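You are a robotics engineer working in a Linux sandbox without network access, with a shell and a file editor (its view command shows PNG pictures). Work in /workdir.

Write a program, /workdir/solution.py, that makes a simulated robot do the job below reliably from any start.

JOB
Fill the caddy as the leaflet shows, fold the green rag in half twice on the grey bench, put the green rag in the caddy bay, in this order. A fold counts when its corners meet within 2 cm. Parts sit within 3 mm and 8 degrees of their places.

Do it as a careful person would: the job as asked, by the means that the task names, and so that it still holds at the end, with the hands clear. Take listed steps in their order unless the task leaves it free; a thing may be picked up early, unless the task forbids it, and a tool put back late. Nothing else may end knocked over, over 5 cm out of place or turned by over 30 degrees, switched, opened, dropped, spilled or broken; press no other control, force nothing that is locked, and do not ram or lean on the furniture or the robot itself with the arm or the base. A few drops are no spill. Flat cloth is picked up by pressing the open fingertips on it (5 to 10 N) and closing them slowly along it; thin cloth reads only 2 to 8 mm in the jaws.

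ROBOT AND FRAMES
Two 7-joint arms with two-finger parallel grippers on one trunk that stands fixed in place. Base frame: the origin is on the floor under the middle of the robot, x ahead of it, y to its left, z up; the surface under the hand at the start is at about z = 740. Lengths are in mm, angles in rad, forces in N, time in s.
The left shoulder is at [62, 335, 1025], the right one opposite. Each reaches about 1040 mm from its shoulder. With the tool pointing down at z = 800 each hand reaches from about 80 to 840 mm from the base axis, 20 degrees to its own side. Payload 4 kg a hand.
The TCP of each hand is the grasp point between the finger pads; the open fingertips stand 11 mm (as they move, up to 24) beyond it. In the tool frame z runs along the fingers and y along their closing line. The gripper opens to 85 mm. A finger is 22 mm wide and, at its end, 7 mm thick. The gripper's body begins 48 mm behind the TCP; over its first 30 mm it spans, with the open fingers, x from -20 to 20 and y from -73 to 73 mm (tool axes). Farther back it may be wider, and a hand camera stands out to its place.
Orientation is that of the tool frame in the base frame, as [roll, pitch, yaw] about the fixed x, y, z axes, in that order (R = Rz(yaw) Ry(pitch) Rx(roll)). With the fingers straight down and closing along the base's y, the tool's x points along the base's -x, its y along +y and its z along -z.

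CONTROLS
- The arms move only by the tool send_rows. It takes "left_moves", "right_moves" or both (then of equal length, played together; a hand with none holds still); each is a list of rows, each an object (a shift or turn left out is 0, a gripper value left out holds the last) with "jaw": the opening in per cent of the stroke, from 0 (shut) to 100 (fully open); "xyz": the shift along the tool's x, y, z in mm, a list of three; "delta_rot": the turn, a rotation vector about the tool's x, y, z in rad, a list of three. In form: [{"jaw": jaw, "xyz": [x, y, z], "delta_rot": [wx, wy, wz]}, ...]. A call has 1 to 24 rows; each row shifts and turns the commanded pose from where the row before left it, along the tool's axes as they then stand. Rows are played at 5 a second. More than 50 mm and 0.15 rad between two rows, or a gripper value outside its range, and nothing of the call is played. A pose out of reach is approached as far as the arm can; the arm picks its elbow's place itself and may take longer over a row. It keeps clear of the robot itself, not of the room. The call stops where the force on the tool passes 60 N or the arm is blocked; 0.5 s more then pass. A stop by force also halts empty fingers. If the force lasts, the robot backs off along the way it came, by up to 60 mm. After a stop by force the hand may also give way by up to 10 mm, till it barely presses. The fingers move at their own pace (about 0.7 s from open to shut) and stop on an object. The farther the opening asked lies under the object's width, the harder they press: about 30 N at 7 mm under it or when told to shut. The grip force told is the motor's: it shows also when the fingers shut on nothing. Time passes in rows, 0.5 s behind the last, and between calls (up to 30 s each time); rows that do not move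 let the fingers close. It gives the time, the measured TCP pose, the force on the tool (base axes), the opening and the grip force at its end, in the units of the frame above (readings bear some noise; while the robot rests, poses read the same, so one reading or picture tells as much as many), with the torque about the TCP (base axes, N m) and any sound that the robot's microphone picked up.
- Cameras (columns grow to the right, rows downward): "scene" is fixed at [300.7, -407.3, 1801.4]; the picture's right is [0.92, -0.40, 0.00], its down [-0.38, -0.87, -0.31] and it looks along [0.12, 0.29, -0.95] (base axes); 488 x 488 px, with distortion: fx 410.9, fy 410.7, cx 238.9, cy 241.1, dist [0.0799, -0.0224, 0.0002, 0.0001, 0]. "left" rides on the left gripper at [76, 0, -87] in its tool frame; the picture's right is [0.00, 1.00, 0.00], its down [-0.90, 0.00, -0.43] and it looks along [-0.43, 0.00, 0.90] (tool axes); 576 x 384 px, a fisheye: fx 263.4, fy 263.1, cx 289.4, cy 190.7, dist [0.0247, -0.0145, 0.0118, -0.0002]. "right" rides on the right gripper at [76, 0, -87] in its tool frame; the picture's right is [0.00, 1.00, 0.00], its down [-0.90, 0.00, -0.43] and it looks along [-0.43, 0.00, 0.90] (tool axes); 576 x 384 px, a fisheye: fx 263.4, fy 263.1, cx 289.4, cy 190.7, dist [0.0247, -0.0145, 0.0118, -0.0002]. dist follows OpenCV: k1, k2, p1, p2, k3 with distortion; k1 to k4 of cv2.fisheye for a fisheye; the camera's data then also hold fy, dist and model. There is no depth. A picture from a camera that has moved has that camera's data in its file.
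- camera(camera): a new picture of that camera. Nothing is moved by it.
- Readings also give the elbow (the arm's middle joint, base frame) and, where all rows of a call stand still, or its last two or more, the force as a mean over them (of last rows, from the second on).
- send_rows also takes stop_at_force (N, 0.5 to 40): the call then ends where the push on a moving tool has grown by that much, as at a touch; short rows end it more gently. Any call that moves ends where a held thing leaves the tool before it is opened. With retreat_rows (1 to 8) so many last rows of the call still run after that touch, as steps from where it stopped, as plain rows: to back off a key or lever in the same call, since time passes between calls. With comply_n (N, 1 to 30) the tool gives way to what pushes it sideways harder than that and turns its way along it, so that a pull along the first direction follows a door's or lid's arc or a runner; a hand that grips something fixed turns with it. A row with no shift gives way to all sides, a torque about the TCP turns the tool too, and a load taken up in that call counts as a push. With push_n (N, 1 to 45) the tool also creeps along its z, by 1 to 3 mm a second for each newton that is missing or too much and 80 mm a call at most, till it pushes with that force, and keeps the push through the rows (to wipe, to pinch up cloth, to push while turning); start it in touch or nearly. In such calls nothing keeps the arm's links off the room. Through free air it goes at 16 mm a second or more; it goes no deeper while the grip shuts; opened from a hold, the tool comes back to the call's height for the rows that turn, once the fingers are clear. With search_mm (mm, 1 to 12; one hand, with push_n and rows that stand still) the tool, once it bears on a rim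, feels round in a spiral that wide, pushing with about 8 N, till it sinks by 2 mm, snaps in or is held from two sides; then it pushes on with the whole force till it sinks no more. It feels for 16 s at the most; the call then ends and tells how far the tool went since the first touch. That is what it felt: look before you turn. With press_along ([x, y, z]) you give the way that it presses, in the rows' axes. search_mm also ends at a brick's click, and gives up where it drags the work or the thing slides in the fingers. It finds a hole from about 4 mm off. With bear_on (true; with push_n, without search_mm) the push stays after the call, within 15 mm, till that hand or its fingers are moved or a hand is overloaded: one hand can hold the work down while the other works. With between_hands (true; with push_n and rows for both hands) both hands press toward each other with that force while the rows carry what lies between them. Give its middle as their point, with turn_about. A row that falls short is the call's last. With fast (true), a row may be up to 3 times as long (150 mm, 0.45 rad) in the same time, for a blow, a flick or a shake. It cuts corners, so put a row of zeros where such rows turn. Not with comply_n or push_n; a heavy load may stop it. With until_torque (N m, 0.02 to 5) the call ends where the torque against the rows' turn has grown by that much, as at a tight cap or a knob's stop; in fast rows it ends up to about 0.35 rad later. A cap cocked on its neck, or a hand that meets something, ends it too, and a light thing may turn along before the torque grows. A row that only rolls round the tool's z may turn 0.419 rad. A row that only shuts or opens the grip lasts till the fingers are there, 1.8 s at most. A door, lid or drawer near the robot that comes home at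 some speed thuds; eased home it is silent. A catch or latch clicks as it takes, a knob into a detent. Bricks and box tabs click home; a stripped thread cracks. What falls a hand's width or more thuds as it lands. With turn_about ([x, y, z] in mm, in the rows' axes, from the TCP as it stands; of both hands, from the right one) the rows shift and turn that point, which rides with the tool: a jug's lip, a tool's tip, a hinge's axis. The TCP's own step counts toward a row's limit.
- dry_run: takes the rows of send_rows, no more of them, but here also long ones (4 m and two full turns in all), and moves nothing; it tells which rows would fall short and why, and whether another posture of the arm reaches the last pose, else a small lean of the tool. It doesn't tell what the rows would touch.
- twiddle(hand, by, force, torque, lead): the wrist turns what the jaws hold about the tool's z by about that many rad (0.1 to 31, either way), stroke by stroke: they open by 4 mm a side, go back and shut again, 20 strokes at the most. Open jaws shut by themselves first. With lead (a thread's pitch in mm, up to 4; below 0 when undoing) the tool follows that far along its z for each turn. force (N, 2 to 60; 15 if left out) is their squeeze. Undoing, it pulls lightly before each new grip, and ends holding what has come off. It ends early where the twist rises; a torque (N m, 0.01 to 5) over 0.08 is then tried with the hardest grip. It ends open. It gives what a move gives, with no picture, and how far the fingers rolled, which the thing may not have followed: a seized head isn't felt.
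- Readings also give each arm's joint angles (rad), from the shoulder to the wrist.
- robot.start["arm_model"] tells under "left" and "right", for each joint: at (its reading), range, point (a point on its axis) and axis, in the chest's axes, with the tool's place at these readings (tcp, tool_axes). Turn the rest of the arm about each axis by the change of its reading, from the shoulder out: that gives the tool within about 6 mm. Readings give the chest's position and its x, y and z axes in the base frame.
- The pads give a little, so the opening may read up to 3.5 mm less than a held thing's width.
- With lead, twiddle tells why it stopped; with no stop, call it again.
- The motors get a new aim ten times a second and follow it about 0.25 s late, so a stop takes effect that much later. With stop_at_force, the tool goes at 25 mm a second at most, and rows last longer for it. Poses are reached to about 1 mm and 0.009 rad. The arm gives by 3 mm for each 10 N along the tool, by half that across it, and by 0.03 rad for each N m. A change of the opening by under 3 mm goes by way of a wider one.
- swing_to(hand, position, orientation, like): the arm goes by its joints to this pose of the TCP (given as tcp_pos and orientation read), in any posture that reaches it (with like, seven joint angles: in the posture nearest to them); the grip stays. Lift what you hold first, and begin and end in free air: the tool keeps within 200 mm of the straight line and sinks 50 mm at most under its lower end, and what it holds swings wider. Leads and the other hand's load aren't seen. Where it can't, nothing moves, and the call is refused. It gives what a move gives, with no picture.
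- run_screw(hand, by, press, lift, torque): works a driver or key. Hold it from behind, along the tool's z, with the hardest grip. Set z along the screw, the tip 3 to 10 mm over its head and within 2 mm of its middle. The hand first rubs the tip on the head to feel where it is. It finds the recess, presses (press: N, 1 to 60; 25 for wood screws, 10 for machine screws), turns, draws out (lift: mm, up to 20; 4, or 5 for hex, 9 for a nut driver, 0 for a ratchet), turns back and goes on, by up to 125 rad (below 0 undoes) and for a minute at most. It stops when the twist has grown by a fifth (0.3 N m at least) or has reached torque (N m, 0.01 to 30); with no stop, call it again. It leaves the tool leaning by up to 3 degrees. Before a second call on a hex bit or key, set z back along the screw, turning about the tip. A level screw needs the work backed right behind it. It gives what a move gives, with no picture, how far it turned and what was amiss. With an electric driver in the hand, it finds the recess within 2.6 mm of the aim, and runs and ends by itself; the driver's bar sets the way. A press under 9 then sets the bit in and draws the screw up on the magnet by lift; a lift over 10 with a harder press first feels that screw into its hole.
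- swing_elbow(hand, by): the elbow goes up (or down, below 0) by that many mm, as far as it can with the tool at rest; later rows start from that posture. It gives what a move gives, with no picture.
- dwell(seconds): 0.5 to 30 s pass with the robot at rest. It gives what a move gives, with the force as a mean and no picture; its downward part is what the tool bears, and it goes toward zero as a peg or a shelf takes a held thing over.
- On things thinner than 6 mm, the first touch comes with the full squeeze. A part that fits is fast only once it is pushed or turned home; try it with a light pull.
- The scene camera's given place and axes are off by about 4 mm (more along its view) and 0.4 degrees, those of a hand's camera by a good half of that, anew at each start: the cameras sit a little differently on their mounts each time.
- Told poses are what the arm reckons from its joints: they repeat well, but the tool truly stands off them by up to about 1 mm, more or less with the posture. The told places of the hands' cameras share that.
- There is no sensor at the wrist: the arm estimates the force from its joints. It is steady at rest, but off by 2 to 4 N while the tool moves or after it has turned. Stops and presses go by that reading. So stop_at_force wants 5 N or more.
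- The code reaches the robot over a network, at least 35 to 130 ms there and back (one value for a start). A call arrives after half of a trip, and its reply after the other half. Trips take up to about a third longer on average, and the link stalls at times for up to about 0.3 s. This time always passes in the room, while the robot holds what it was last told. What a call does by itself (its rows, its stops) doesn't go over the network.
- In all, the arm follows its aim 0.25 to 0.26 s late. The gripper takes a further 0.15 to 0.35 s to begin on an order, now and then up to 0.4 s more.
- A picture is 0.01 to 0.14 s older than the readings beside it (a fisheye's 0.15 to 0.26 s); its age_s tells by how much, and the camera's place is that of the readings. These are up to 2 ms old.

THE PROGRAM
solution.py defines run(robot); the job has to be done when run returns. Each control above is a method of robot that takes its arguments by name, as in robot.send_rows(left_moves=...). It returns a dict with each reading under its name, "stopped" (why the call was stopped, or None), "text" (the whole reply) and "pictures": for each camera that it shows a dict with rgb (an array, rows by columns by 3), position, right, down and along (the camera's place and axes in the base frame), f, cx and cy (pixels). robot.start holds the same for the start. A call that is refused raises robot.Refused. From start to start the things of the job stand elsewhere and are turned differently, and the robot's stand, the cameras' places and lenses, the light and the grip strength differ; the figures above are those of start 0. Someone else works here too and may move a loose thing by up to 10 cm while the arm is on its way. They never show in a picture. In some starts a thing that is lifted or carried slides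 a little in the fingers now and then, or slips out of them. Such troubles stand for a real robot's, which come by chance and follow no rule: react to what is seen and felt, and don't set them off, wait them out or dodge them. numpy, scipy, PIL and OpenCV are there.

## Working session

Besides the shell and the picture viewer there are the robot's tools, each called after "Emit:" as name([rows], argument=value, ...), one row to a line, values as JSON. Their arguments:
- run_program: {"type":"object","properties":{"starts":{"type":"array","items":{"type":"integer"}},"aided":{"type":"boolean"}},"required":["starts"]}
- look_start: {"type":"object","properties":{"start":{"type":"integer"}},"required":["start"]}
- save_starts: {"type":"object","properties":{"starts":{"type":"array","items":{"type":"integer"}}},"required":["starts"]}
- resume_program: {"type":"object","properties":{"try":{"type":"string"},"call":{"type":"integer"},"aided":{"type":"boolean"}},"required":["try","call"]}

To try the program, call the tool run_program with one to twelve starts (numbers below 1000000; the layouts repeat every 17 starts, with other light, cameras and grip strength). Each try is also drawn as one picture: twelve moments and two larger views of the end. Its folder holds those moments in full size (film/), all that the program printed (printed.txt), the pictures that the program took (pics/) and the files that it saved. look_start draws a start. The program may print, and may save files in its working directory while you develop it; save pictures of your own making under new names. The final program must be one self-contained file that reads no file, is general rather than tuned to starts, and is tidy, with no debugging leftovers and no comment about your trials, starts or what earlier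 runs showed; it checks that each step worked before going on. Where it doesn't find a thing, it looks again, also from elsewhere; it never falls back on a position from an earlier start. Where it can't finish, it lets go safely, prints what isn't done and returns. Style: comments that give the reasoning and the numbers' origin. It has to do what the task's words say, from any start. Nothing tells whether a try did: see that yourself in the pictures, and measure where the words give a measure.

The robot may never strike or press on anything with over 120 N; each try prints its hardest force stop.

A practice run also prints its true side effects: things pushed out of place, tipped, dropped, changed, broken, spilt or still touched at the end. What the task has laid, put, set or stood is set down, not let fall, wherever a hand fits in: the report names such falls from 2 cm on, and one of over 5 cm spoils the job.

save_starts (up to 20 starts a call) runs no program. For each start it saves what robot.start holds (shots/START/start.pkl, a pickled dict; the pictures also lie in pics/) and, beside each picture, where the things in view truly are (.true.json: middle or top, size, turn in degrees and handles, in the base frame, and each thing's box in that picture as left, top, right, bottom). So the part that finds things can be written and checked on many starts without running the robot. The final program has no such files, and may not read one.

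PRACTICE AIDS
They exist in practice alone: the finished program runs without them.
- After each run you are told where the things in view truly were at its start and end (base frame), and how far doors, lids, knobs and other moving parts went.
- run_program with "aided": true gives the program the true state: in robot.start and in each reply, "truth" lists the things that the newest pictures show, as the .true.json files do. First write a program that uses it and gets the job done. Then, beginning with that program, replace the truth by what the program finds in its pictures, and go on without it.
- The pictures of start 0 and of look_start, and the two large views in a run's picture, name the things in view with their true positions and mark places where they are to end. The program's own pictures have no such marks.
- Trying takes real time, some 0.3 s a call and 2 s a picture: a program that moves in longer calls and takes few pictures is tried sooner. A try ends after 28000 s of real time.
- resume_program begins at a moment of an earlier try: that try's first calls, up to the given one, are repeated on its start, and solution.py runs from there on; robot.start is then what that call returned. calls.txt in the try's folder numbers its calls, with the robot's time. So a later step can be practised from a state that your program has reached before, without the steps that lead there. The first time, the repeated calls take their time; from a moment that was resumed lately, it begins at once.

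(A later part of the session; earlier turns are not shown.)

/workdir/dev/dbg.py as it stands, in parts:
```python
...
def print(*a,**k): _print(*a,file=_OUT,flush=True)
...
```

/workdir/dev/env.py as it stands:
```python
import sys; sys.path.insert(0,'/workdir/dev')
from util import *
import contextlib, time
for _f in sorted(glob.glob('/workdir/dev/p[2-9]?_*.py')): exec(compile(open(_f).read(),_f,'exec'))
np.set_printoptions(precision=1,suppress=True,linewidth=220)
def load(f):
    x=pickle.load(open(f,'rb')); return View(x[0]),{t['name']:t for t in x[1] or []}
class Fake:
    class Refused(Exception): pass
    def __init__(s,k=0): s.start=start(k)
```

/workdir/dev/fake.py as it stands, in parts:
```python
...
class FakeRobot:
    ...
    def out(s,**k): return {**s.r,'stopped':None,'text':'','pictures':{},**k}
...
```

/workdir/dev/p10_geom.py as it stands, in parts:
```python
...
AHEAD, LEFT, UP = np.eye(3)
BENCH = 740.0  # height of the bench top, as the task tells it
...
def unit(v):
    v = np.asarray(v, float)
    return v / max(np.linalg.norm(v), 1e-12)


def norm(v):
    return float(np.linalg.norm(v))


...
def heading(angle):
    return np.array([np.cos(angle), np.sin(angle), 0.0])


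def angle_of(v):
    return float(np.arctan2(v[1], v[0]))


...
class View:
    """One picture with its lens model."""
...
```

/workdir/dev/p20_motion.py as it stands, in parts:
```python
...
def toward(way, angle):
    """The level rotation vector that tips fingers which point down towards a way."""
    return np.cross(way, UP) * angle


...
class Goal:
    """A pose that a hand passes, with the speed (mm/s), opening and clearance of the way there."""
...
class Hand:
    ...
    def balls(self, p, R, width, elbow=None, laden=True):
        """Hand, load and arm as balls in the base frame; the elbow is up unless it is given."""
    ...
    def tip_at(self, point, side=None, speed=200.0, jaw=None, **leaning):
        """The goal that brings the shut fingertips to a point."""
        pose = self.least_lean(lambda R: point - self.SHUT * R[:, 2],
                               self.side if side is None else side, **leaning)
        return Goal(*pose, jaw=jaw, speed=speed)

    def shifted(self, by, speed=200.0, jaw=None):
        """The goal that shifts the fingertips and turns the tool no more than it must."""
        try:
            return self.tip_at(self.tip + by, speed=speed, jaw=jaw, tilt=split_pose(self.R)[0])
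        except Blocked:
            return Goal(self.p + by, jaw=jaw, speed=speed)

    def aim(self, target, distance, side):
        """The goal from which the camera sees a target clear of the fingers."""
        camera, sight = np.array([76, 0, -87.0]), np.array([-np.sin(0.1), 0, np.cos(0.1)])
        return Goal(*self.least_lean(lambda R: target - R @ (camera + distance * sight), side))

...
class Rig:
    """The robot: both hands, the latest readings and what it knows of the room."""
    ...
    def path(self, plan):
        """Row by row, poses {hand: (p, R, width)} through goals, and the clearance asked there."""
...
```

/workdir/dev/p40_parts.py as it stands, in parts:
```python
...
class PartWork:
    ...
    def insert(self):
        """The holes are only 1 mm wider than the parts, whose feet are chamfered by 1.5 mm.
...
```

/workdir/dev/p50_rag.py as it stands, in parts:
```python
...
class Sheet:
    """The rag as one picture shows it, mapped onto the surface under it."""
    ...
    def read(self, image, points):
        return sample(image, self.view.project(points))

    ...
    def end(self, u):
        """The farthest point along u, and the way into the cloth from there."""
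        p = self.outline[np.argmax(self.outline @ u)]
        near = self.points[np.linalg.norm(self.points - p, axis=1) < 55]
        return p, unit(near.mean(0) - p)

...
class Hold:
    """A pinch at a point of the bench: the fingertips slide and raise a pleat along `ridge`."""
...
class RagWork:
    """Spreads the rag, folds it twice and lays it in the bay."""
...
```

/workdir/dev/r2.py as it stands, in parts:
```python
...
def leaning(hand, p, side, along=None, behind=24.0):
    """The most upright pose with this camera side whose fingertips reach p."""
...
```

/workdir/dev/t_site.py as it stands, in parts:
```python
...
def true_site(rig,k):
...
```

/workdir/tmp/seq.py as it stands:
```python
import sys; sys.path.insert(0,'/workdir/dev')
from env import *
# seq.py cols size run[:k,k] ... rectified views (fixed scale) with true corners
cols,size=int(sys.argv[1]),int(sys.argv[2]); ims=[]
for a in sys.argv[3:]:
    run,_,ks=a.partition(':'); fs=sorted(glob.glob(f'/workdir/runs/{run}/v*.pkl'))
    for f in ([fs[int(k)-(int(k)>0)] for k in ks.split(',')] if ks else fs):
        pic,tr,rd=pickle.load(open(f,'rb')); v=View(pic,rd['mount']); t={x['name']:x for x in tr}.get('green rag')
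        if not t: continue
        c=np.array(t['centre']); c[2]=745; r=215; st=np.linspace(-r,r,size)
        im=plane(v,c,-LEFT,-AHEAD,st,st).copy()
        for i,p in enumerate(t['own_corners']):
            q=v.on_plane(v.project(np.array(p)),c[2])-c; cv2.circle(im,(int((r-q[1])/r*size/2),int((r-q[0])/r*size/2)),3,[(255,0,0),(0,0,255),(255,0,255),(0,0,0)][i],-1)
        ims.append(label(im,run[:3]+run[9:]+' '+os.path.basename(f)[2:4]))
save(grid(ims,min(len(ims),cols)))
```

View /workdir/tmp/a.png

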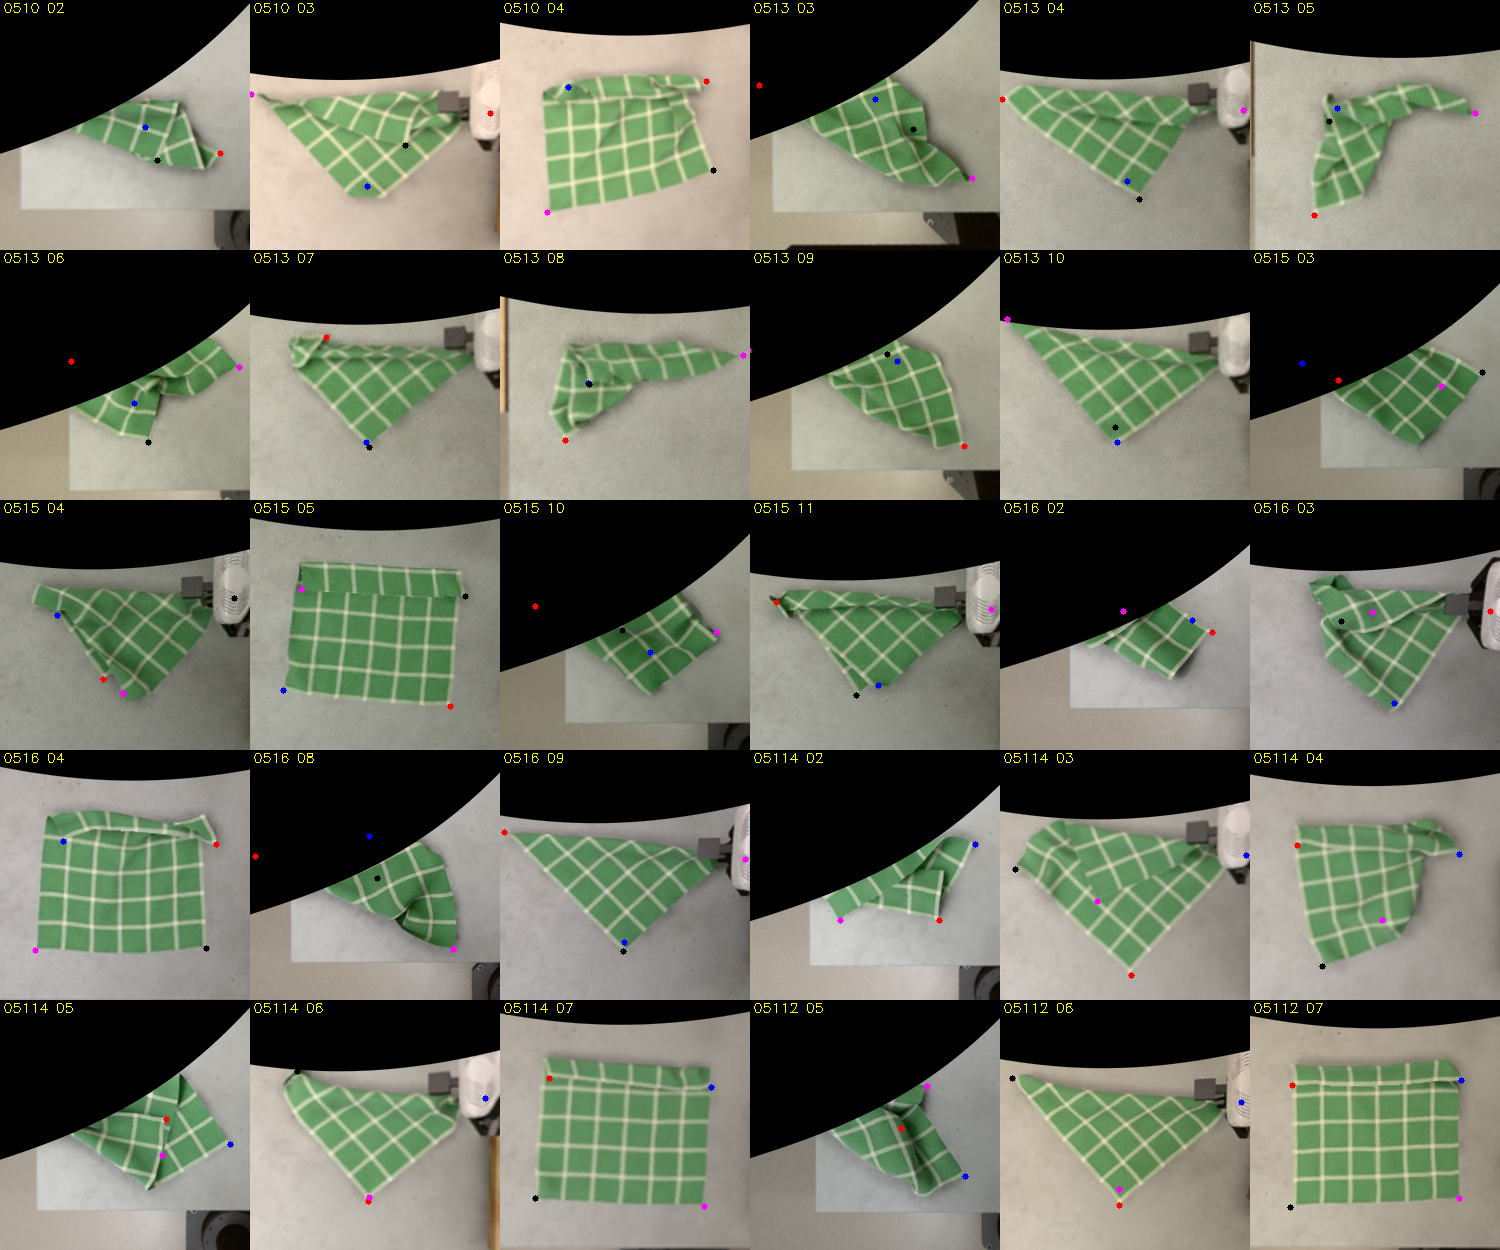

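```bash
cd /workdir; export OMP_NUM_THREADS=1; python3 tmp/seq.py 4 380 051_start0:6,7 051_start7:10,12 051_start10:9,11 051_start11:9,11 051_start12:10,12 051_start14:9,11
```

```text
(no output)
```

View /workdir/tmp/a.png

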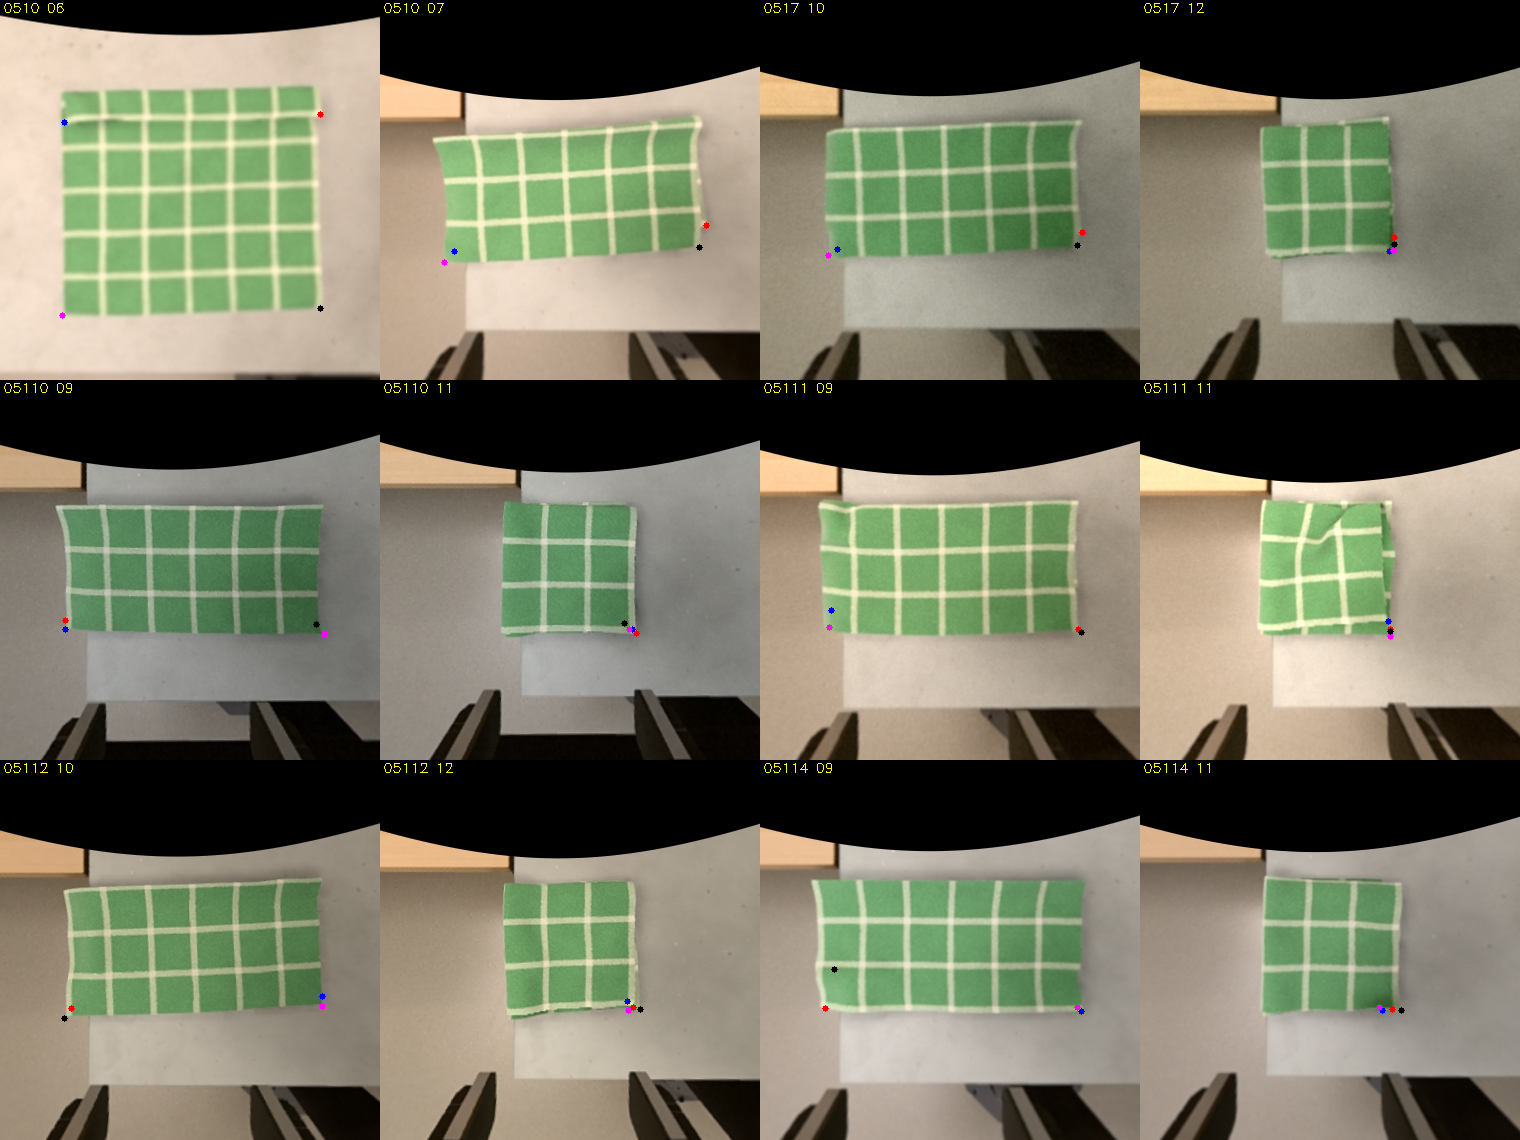

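```bash
cd /workdir/dev; cat env.py fake.py ed.py; export OMP_NUM_THREADS=1; cat > ../tmp/e.py <<'E'
import sys,json; sys.path.insert(0,'/workdir/dev')
from env import *
exec(open('/workdir/dev/t_site.py').read())
for k in (7,8,10,12):
    recs=[json.loads(l) for l in open(f'/workdir/runs/051_start{k}/log.jsonl')]
    import re
    lines=open(f'/workdir/runs/051_start{k}/out.txt').read().split('\n')
    i=[j for j,l in enumerate(lines) if 'blocked' in l][0]; n=int(re.match(r'\[(\d+)',lines[i-1])[1])
    rig=Rig(Fake(k)); site=true_site(rig,k); w=RagWork(rig,site)
    for r in recs[:n+2]: rig.readings.update({a:b for a,b in r.items() if a.startswith(('left_','right_'))})
    L,R=rig.hands
    print(k,n,[r['control'] for r in recs[n:n+4]],L.tip.round(),R.tip.round(),L.width,'low',site.caddy.left,'elbows',L.read('elbow'),R.read('elbow'))
    g=[L.shifted(UP*max(900-L.tip[2],0),jaw=60),L.aim(np.array([w.near+140,R.tip[1]+200,BENCH]),480,0.0)]
    for poses,_ in rig.path({L:g}):
        p,Rr,wd=poses[L]; a=L.balls(p,Rr,wd); b=R.body
        d=np.linalg.norm(a[:,None,:3]-b[:,:3],axis=2)-a[:,None,3]-b[:,3]; i,j=np.unravel_index(d.argmin(),d.shape)
        print('   ',p.round(),round(d.min()),i,j,len(a),end=';')
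    print()
E
python3 ../tmp/e.py
```

```text
import sys; sys.path.insert(0,'/workdir/dev')
from util import *
import contextlib, time
for _f in sorted(glob.glob('/workdir/dev/p[2-9]?_*.py')): exec(compile(open(_f).read(),_f,'exec'))
np.set_printoptions(precision=1,suppress=True,linewidth=220)
def load(f):
    x=pickle.load(open(f,'rb')); return View(x[0]),{t['name']:t for t in x[1] or []}
class Fake:
    class Refused(Exception): pass
    def __init__(s,k=0): s.start=start(k)
import sys,os,pickle,glob,numpy as np
sys.path.insert(0,'/workdir/dev'); import util
from scipy.spatial.transform import Rotation
class FakeRobot:
    """kinematics only; pictures come from a list of saved files"""
    class Refused(Exception): pass
    def __init__(s,ns,k,pics):
        s.ns=ns; s.start=util.start(k); s.truth=[t for t in pickle.load(open('/workdir/tmp/lay.pkl','rb'))[k].values()]; s.start['truth']=s.truth
        s.r={k:v for k,v in s.start.items() if k not in('pictures','arm_model')}; s.pics=list(pics); s.rig=ns['Rig'](s); s.held=2.6
    def out(s,**k): return {**s.r,'stopped':None,'text':'','pictures':{},**k}
    def dwell(s,seconds): s.r['clock']+=seconds; return s.out()
    def swing_to(s,hand,position,orientation,like): s.r[hand+'_joint angles']=like; return s.out()
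    def swing_elbow(s,hand,by): return s.out()
    def camera(s,camera):
        x=pickle.load(open(s.pics.pop(0) if len(s.pics)>1 else s.pics[0],'rb')); 
        if isinstance(x,tuple): s.r['truth']=x[1]+[t for t in s.truth if t['name'] not in [a['name'] for a in x[1]]]
        return s.out(pictures={camera:x[0] if isinstance(x,tuple) else x})
    def send_rows(s,stop_at_force=None,fast=False,**a):
        for h in s.rig.hands:
            rows=a.get(h.name+'_moves') or []; n=h.name; assert len(rows)<=24
            if stop_at_force: rows=rows[:2]
            p=np.array(s.r[n+'_tcp_pos']); R=Rotation.from_euler('xyz',s.r[n+'_orientation']).as_matrix(); q=np.array(s.r[n+'_joint angles'])
            for row in rows:
                d=np.array(row.get('xyz',[0,0,0.])); w=np.array(row.get('delta_rot',[0,0,0.])); assert np.linalg.norm(d)<=50*(1+2*fast) and np.linalg.norm(w)<=.15*(1+2*fast),row
                p=p+R@d; R=R@Rotation.from_rotvec(w).as_matrix()
                if 'jaw' in row: assert 0<=row['jaw']<=100; s.r[n+'_gripper_width']=max(row['jaw']*.85,s.held)
            if rows:
                q2=h.posture(p,R); q=q if q2 is None else q2
                s.r.update({n+'_tcp_pos':p.tolist(),n+'_orientation':Rotation.from_matrix(R).as_euler('xyz').tolist(),n+'_joint angles':q.tolist(),n+'_elbow':h.arm.forward(q)[2][3].tolist()})
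        s.r['clock']+=.2*max(len(a.get(k) or []) for k in('left_moves','right_moves'))+.5
        return s.out(stopped='as was asked' if stop_at_force else None)
def go(k,pics):
    os.makedirs('/workdir/tmp/fk',exist_ok=True); os.chdir('/workdir/tmp/fk'); ns={}
    exec(compile(open('/workdir/solution.py').read(),'/workdir/solution.py','exec'),ns)
    ns['run'](FakeRobot(ns,k,[glob.glob('/workdir/runs/'+p+'*')[0] for p in pics])); print(open('out.txt').read())
if __name__=='__main__': go(int(sys.argv[1]),sys.argv[2:])
def sub(f,a,b):
    s=open(f).read(); assert s.count(a)==1,(f,a,s.count(a)); open(f,'w').write(s.replace(a,b))
def between(f,a,b,new):
    s=open(f).read(); i=s.index(a); j=s.index(b,i) if b else len(s); open(f,'w').write(s[:i]+new+s[j:])
7 32 ['send_rows', 'send_rows', 'send_rows', 'dwell'] [609. 366. 825.] [609. 158. 752.] 38.1 low 26.550102190607532 elbows [ 353.8  273.9 1319.9] [ 393.1 -102.1 1145. ]
    [609. 366. 887.] 81 60 24 78;    [609. 366. 924.] 101 60 24 78;    [597. 365. 940.] 107 0 57 78;    [586. 365. 956.] 107 0 57 78;    [574. 364. 972.] 110 0 57 78;    [562. 363. 988.] 112 0 59 78;    [ 550.  363. 1004.] 114 0 49 78;    [ 539.  362. 1020.] 119 0 49 78;    [ 527.  362. 1035.] 118 18 56 78;    [ 515.  361. 1051.] 121 18 56 78;    [ 504.  360. 1067.] 128 18 56 78;    [ 492.  360. 1083.] 137 22 56 78;    [ 480.  359. 1099.] 145 20 56 78;    [ 469.  359. 1115.] 156 20 56 78;    [ 457.  358. 1131.] 169 20 56 78;
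8 37 ['send_rows', 'send_rows', 'send_rows', 'dwell'] [660. 405. 826.] [659. 143. 753.] 38.1 low 39.44234803398817 elbows [ 388.1  311.  1288. ] [ 411.  -127.8 1139. ]
    [660. 405. 887.] 138 60 24 78;    [660. 405. 924.] 152 60 24 78;    [648. 400. 940.] 156 60 24 78;    [636. 395. 956.] 155 0 57 78;    [625. 391. 972.] 151 0 57 78;    [613. 386. 988.] 151 0 57 78;    [ 601.  381. 1004.] 152 0 59 78;    [ 589.  376. 1020.] 152 0 49 78;    [ 577.  372. 1035.] 153 0 49 78;    [ 566.  367. 1051.] 153 18 56 78;    [ 554.  362. 1067.] 152 18 56 78;    [ 542.  357. 1083.] 155 18 56 78;    [ 530.  353. 1099.] 158 20 56 78;    [ 519.  348. 1115.] 163 20 56 78;    [ 507.  343. 1131.] 171 20 56 78;
10 30 ['send_rows', 'send_rows', 'send_rows', 'dwell'] [595. 299. 825.] [596.  78. 754.] 38.8 low -32.99657021659823 elbows [ 337.   275.9 1337. ] [ 397.1 -141.9 1192. ]
    [595. 298. 887.] 83 60 59 78;    [595. 298. 924.] 104 60 59 78;    [583. 297. 940.] 110 0 57 78;    [571. 295. 956.] 109 60 56 78;    [560. 294. 972.] 110 0 59 78;    [548. 292. 988.] 109 0 49 78;    [ 536.  291. 1004.] 111 0 49 78;    [ 524.  289. 1020.] 108 18 56 78;    [ 513.  287. 1035.] 108 18 56 78;    [ 501.  286. 1051.] 113 18 56 78;    [ 489.  284. 1067.] 121 18 56 78;    [ 477.  283. 1083.] 130 22 56 78;    [ 465.  281. 1099.] 139 20 56 78;    [ 454.  279. 1115.] 152 20 56 78;    [ 442.  278. 1131.] 166 20 56 78;
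12 31 ['send_rows', 'send_rows', 'send_rows', 'dwell'] [610. 471. 827.] [610. 183. 753.] 38.5 low 95.37110959806981 elbows [ 357.9  367.  1320. ] [ 385.   -92.1 1147.8]
    [610. 471. 888.] 161 60 57 78;    [610. 471. 924.] 174 60 24 78;    [598. 464. 940.] 176 60 59 78;    [586. 457. 956.] 173 0 57 78;    [575. 451. 972.] 168 0 57 78;    [563. 444. 988.] 165 0 57 78;    [ 551.  437. 1004.] 166 0 59 78;    [ 539.  430. 1020.] 162 0 49 78;    [ 528.  424. 1035.] 162 0 49 78;    [ 516.  417. 1051.] 160 18 56 78;    [ 504.  410. 1067.] 158 18 56 78;    [ 492.  403. 1083.] 160 18 56 78;    [ 480.  397. 1099.] 162 20 56 78;    [ 469.  390. 1115.] 165 20 56 78;    [ 457.  383. 1131.] 172 20 56 78;
```

```bash
cd /workdir; export OMP_NUM_THREADS=1; python3 tmp/seq.py 5 300 051_start7:2,3 051_start8:2,3,7,10 051_start10:2,3 051_start12:2,3 051_start13:2,4,5,6 051_start1:4
```

```text
(no output)
```

View /workdir/tmp/a.png

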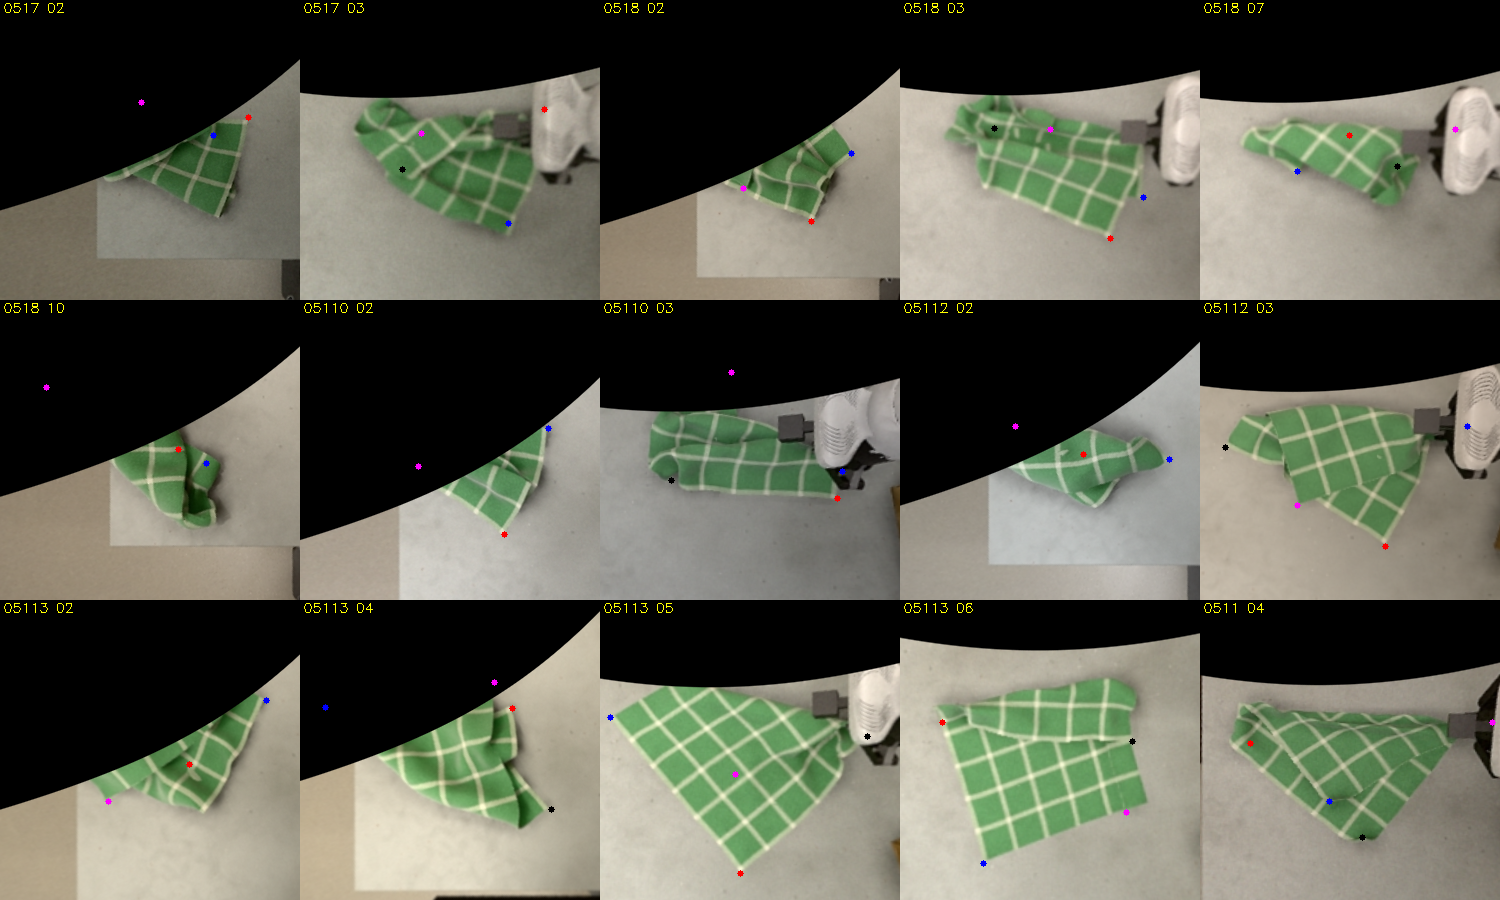

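```bash
cd /workdir/dev; export OMP_NUM_THREADS=1; cat > ../tmp/e.py <<'E'
import sys,json,re; sys.path.insert(0,'/workdir/dev')
from env import *
exec(open('/workdir/dev/t_site.py').read())
for k,v in ((7,3),(8,3),(8,7),(10,3),(12,3)):
    pic,tr,rd=pickle.load(open(glob.glob(f'/workdir/runs/051_start{k}/v{v:03d}*')[0],'rb'))
    rig=Rig(Fake(k)); site=true_site(rig,k); w=RagWork(rig,site); rig.readings.update(rd)
    L,R=rig.hands; sheet=Sheet(View(pic))
    tip, inward = sheet.end(-AHEAD)
    edge = unit((tip - R.tip) * [1, 1, 0])
    inward = np.cross(UP, edge) * np.sign(np.cross(UP, edge) @ inward)
    print(k,'R',R.tip.round(),'wrist',(R.p-309*R.R[:,2]).round(),'tip',tip.round(),round(angle_of(edge),2))
    for tl in (0,0.25,0.45):
      ridge = heading(min(angle_of(edge) % (2 * np.pi), 2.0))
      h=Hold(L, tip - 20 * edge + 30 * inward, ridge,tilt=toward(-ridge,tl))
      g=[L.tip_at(h.p + 220 * UP, h.side, jaw=48, tilt=h.leaning["tilt"]),L.tip_at(h.p + 30 * UP, h.side, **h.leaning),Goal(h.tcp,h.R)]
      out=[]
      for poses,_ in rig.path({L:g}):
        p,Rr,wd=poses[L]; a=L.balls(p,Rr,wd); b=R.body
        d=np.linalg.norm(a[:,None,:3]-b[:,:3],axis=2)-a[:,None,3]-b[:,3]; i,j=np.unravel_index(d.argmin(),d.shape)
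        out.append((round(d.min()),int(p[2]),int(i),int(j)))
      print('   ',tl,min(out),out[-1],(h.tcp-309*h.R[:,2]).round())
E
python3 ../tmp/e.py
```

```text
7 R [608. 158. 752.] wrist [ 587.  137. 1084.] tip [473. 183. 742.] 2.96
    0 (-10, 870, 18, 49) (-1, 765, 60, 47) [ 498.  209. 1074.]
    0.25 (10, 869, 17, 49) (19, 767, 60, 47) [ 469.  274. 1067.]
    0.45 (17, 944, 0, 49) (41, 767, 60, 49) [ 443.  331. 1046.]
8 R [659. 143. 753.] wrist [ 613.  107. 1081.] tip [521. 200. 742.] 2.75
    0 (-10, 832, 60, 49) (4, 765, 52, 49) [ 551.  220. 1074.]
    0.25 (12, 831, 60, 49) (23, 767, 60, 49) [ 521.  285. 1067.]
    0.45 (25, 944, 0, 49) (39, 767, 60, 49) [ 495.  342. 1046.]
8 R [661. 159. 754.] wrist [ 607.  116. 1080.] tip [569. 206. 742.] 2.67
    0 (-37, 794, 52, 49) (-32, 765, 52, 49) [ 600.  224. 1074.]
    0.25 (-26, 831, 60, 49) (-8, 767, 51, 57) [ 571.  288. 1067.]
    0.45 (-9, 906, 0, 57) (0, 767, 60, 57) [ 545.  345. 1046.]
10 R [596.  78. 754.] wrist [ 595.   79. 1087.] tip [530.  63. 742.] -2.92
    0 (-50, 984, 60, 62) (-39, 765, 56, 56) [ 543.   97. 1074.]
    0.25 (-32, 869, 21, 49) (-23, 767, 51, 47) [ 513.  161. 1067.]
    0.45 (-31, 868, 17, 49) (-9, 767, 60, 47) [ 487.  218. 1046.]
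12 R [610. 183. 753.] wrist [ 573.  151. 1083.] tip [458. 258. 742.] 2.68
    0 (9, 832, 60, 49) (25, 765, 52, 49) [ 490.  276. 1074.]
    0.25 (34, 831, 60, 49) (40, 767, 60, 49) [ 460.  341. 1067.]
    0.45 (47, 944, 0, 49) (59, 767, 60, 49) [ 434.  398. 1046.]
```

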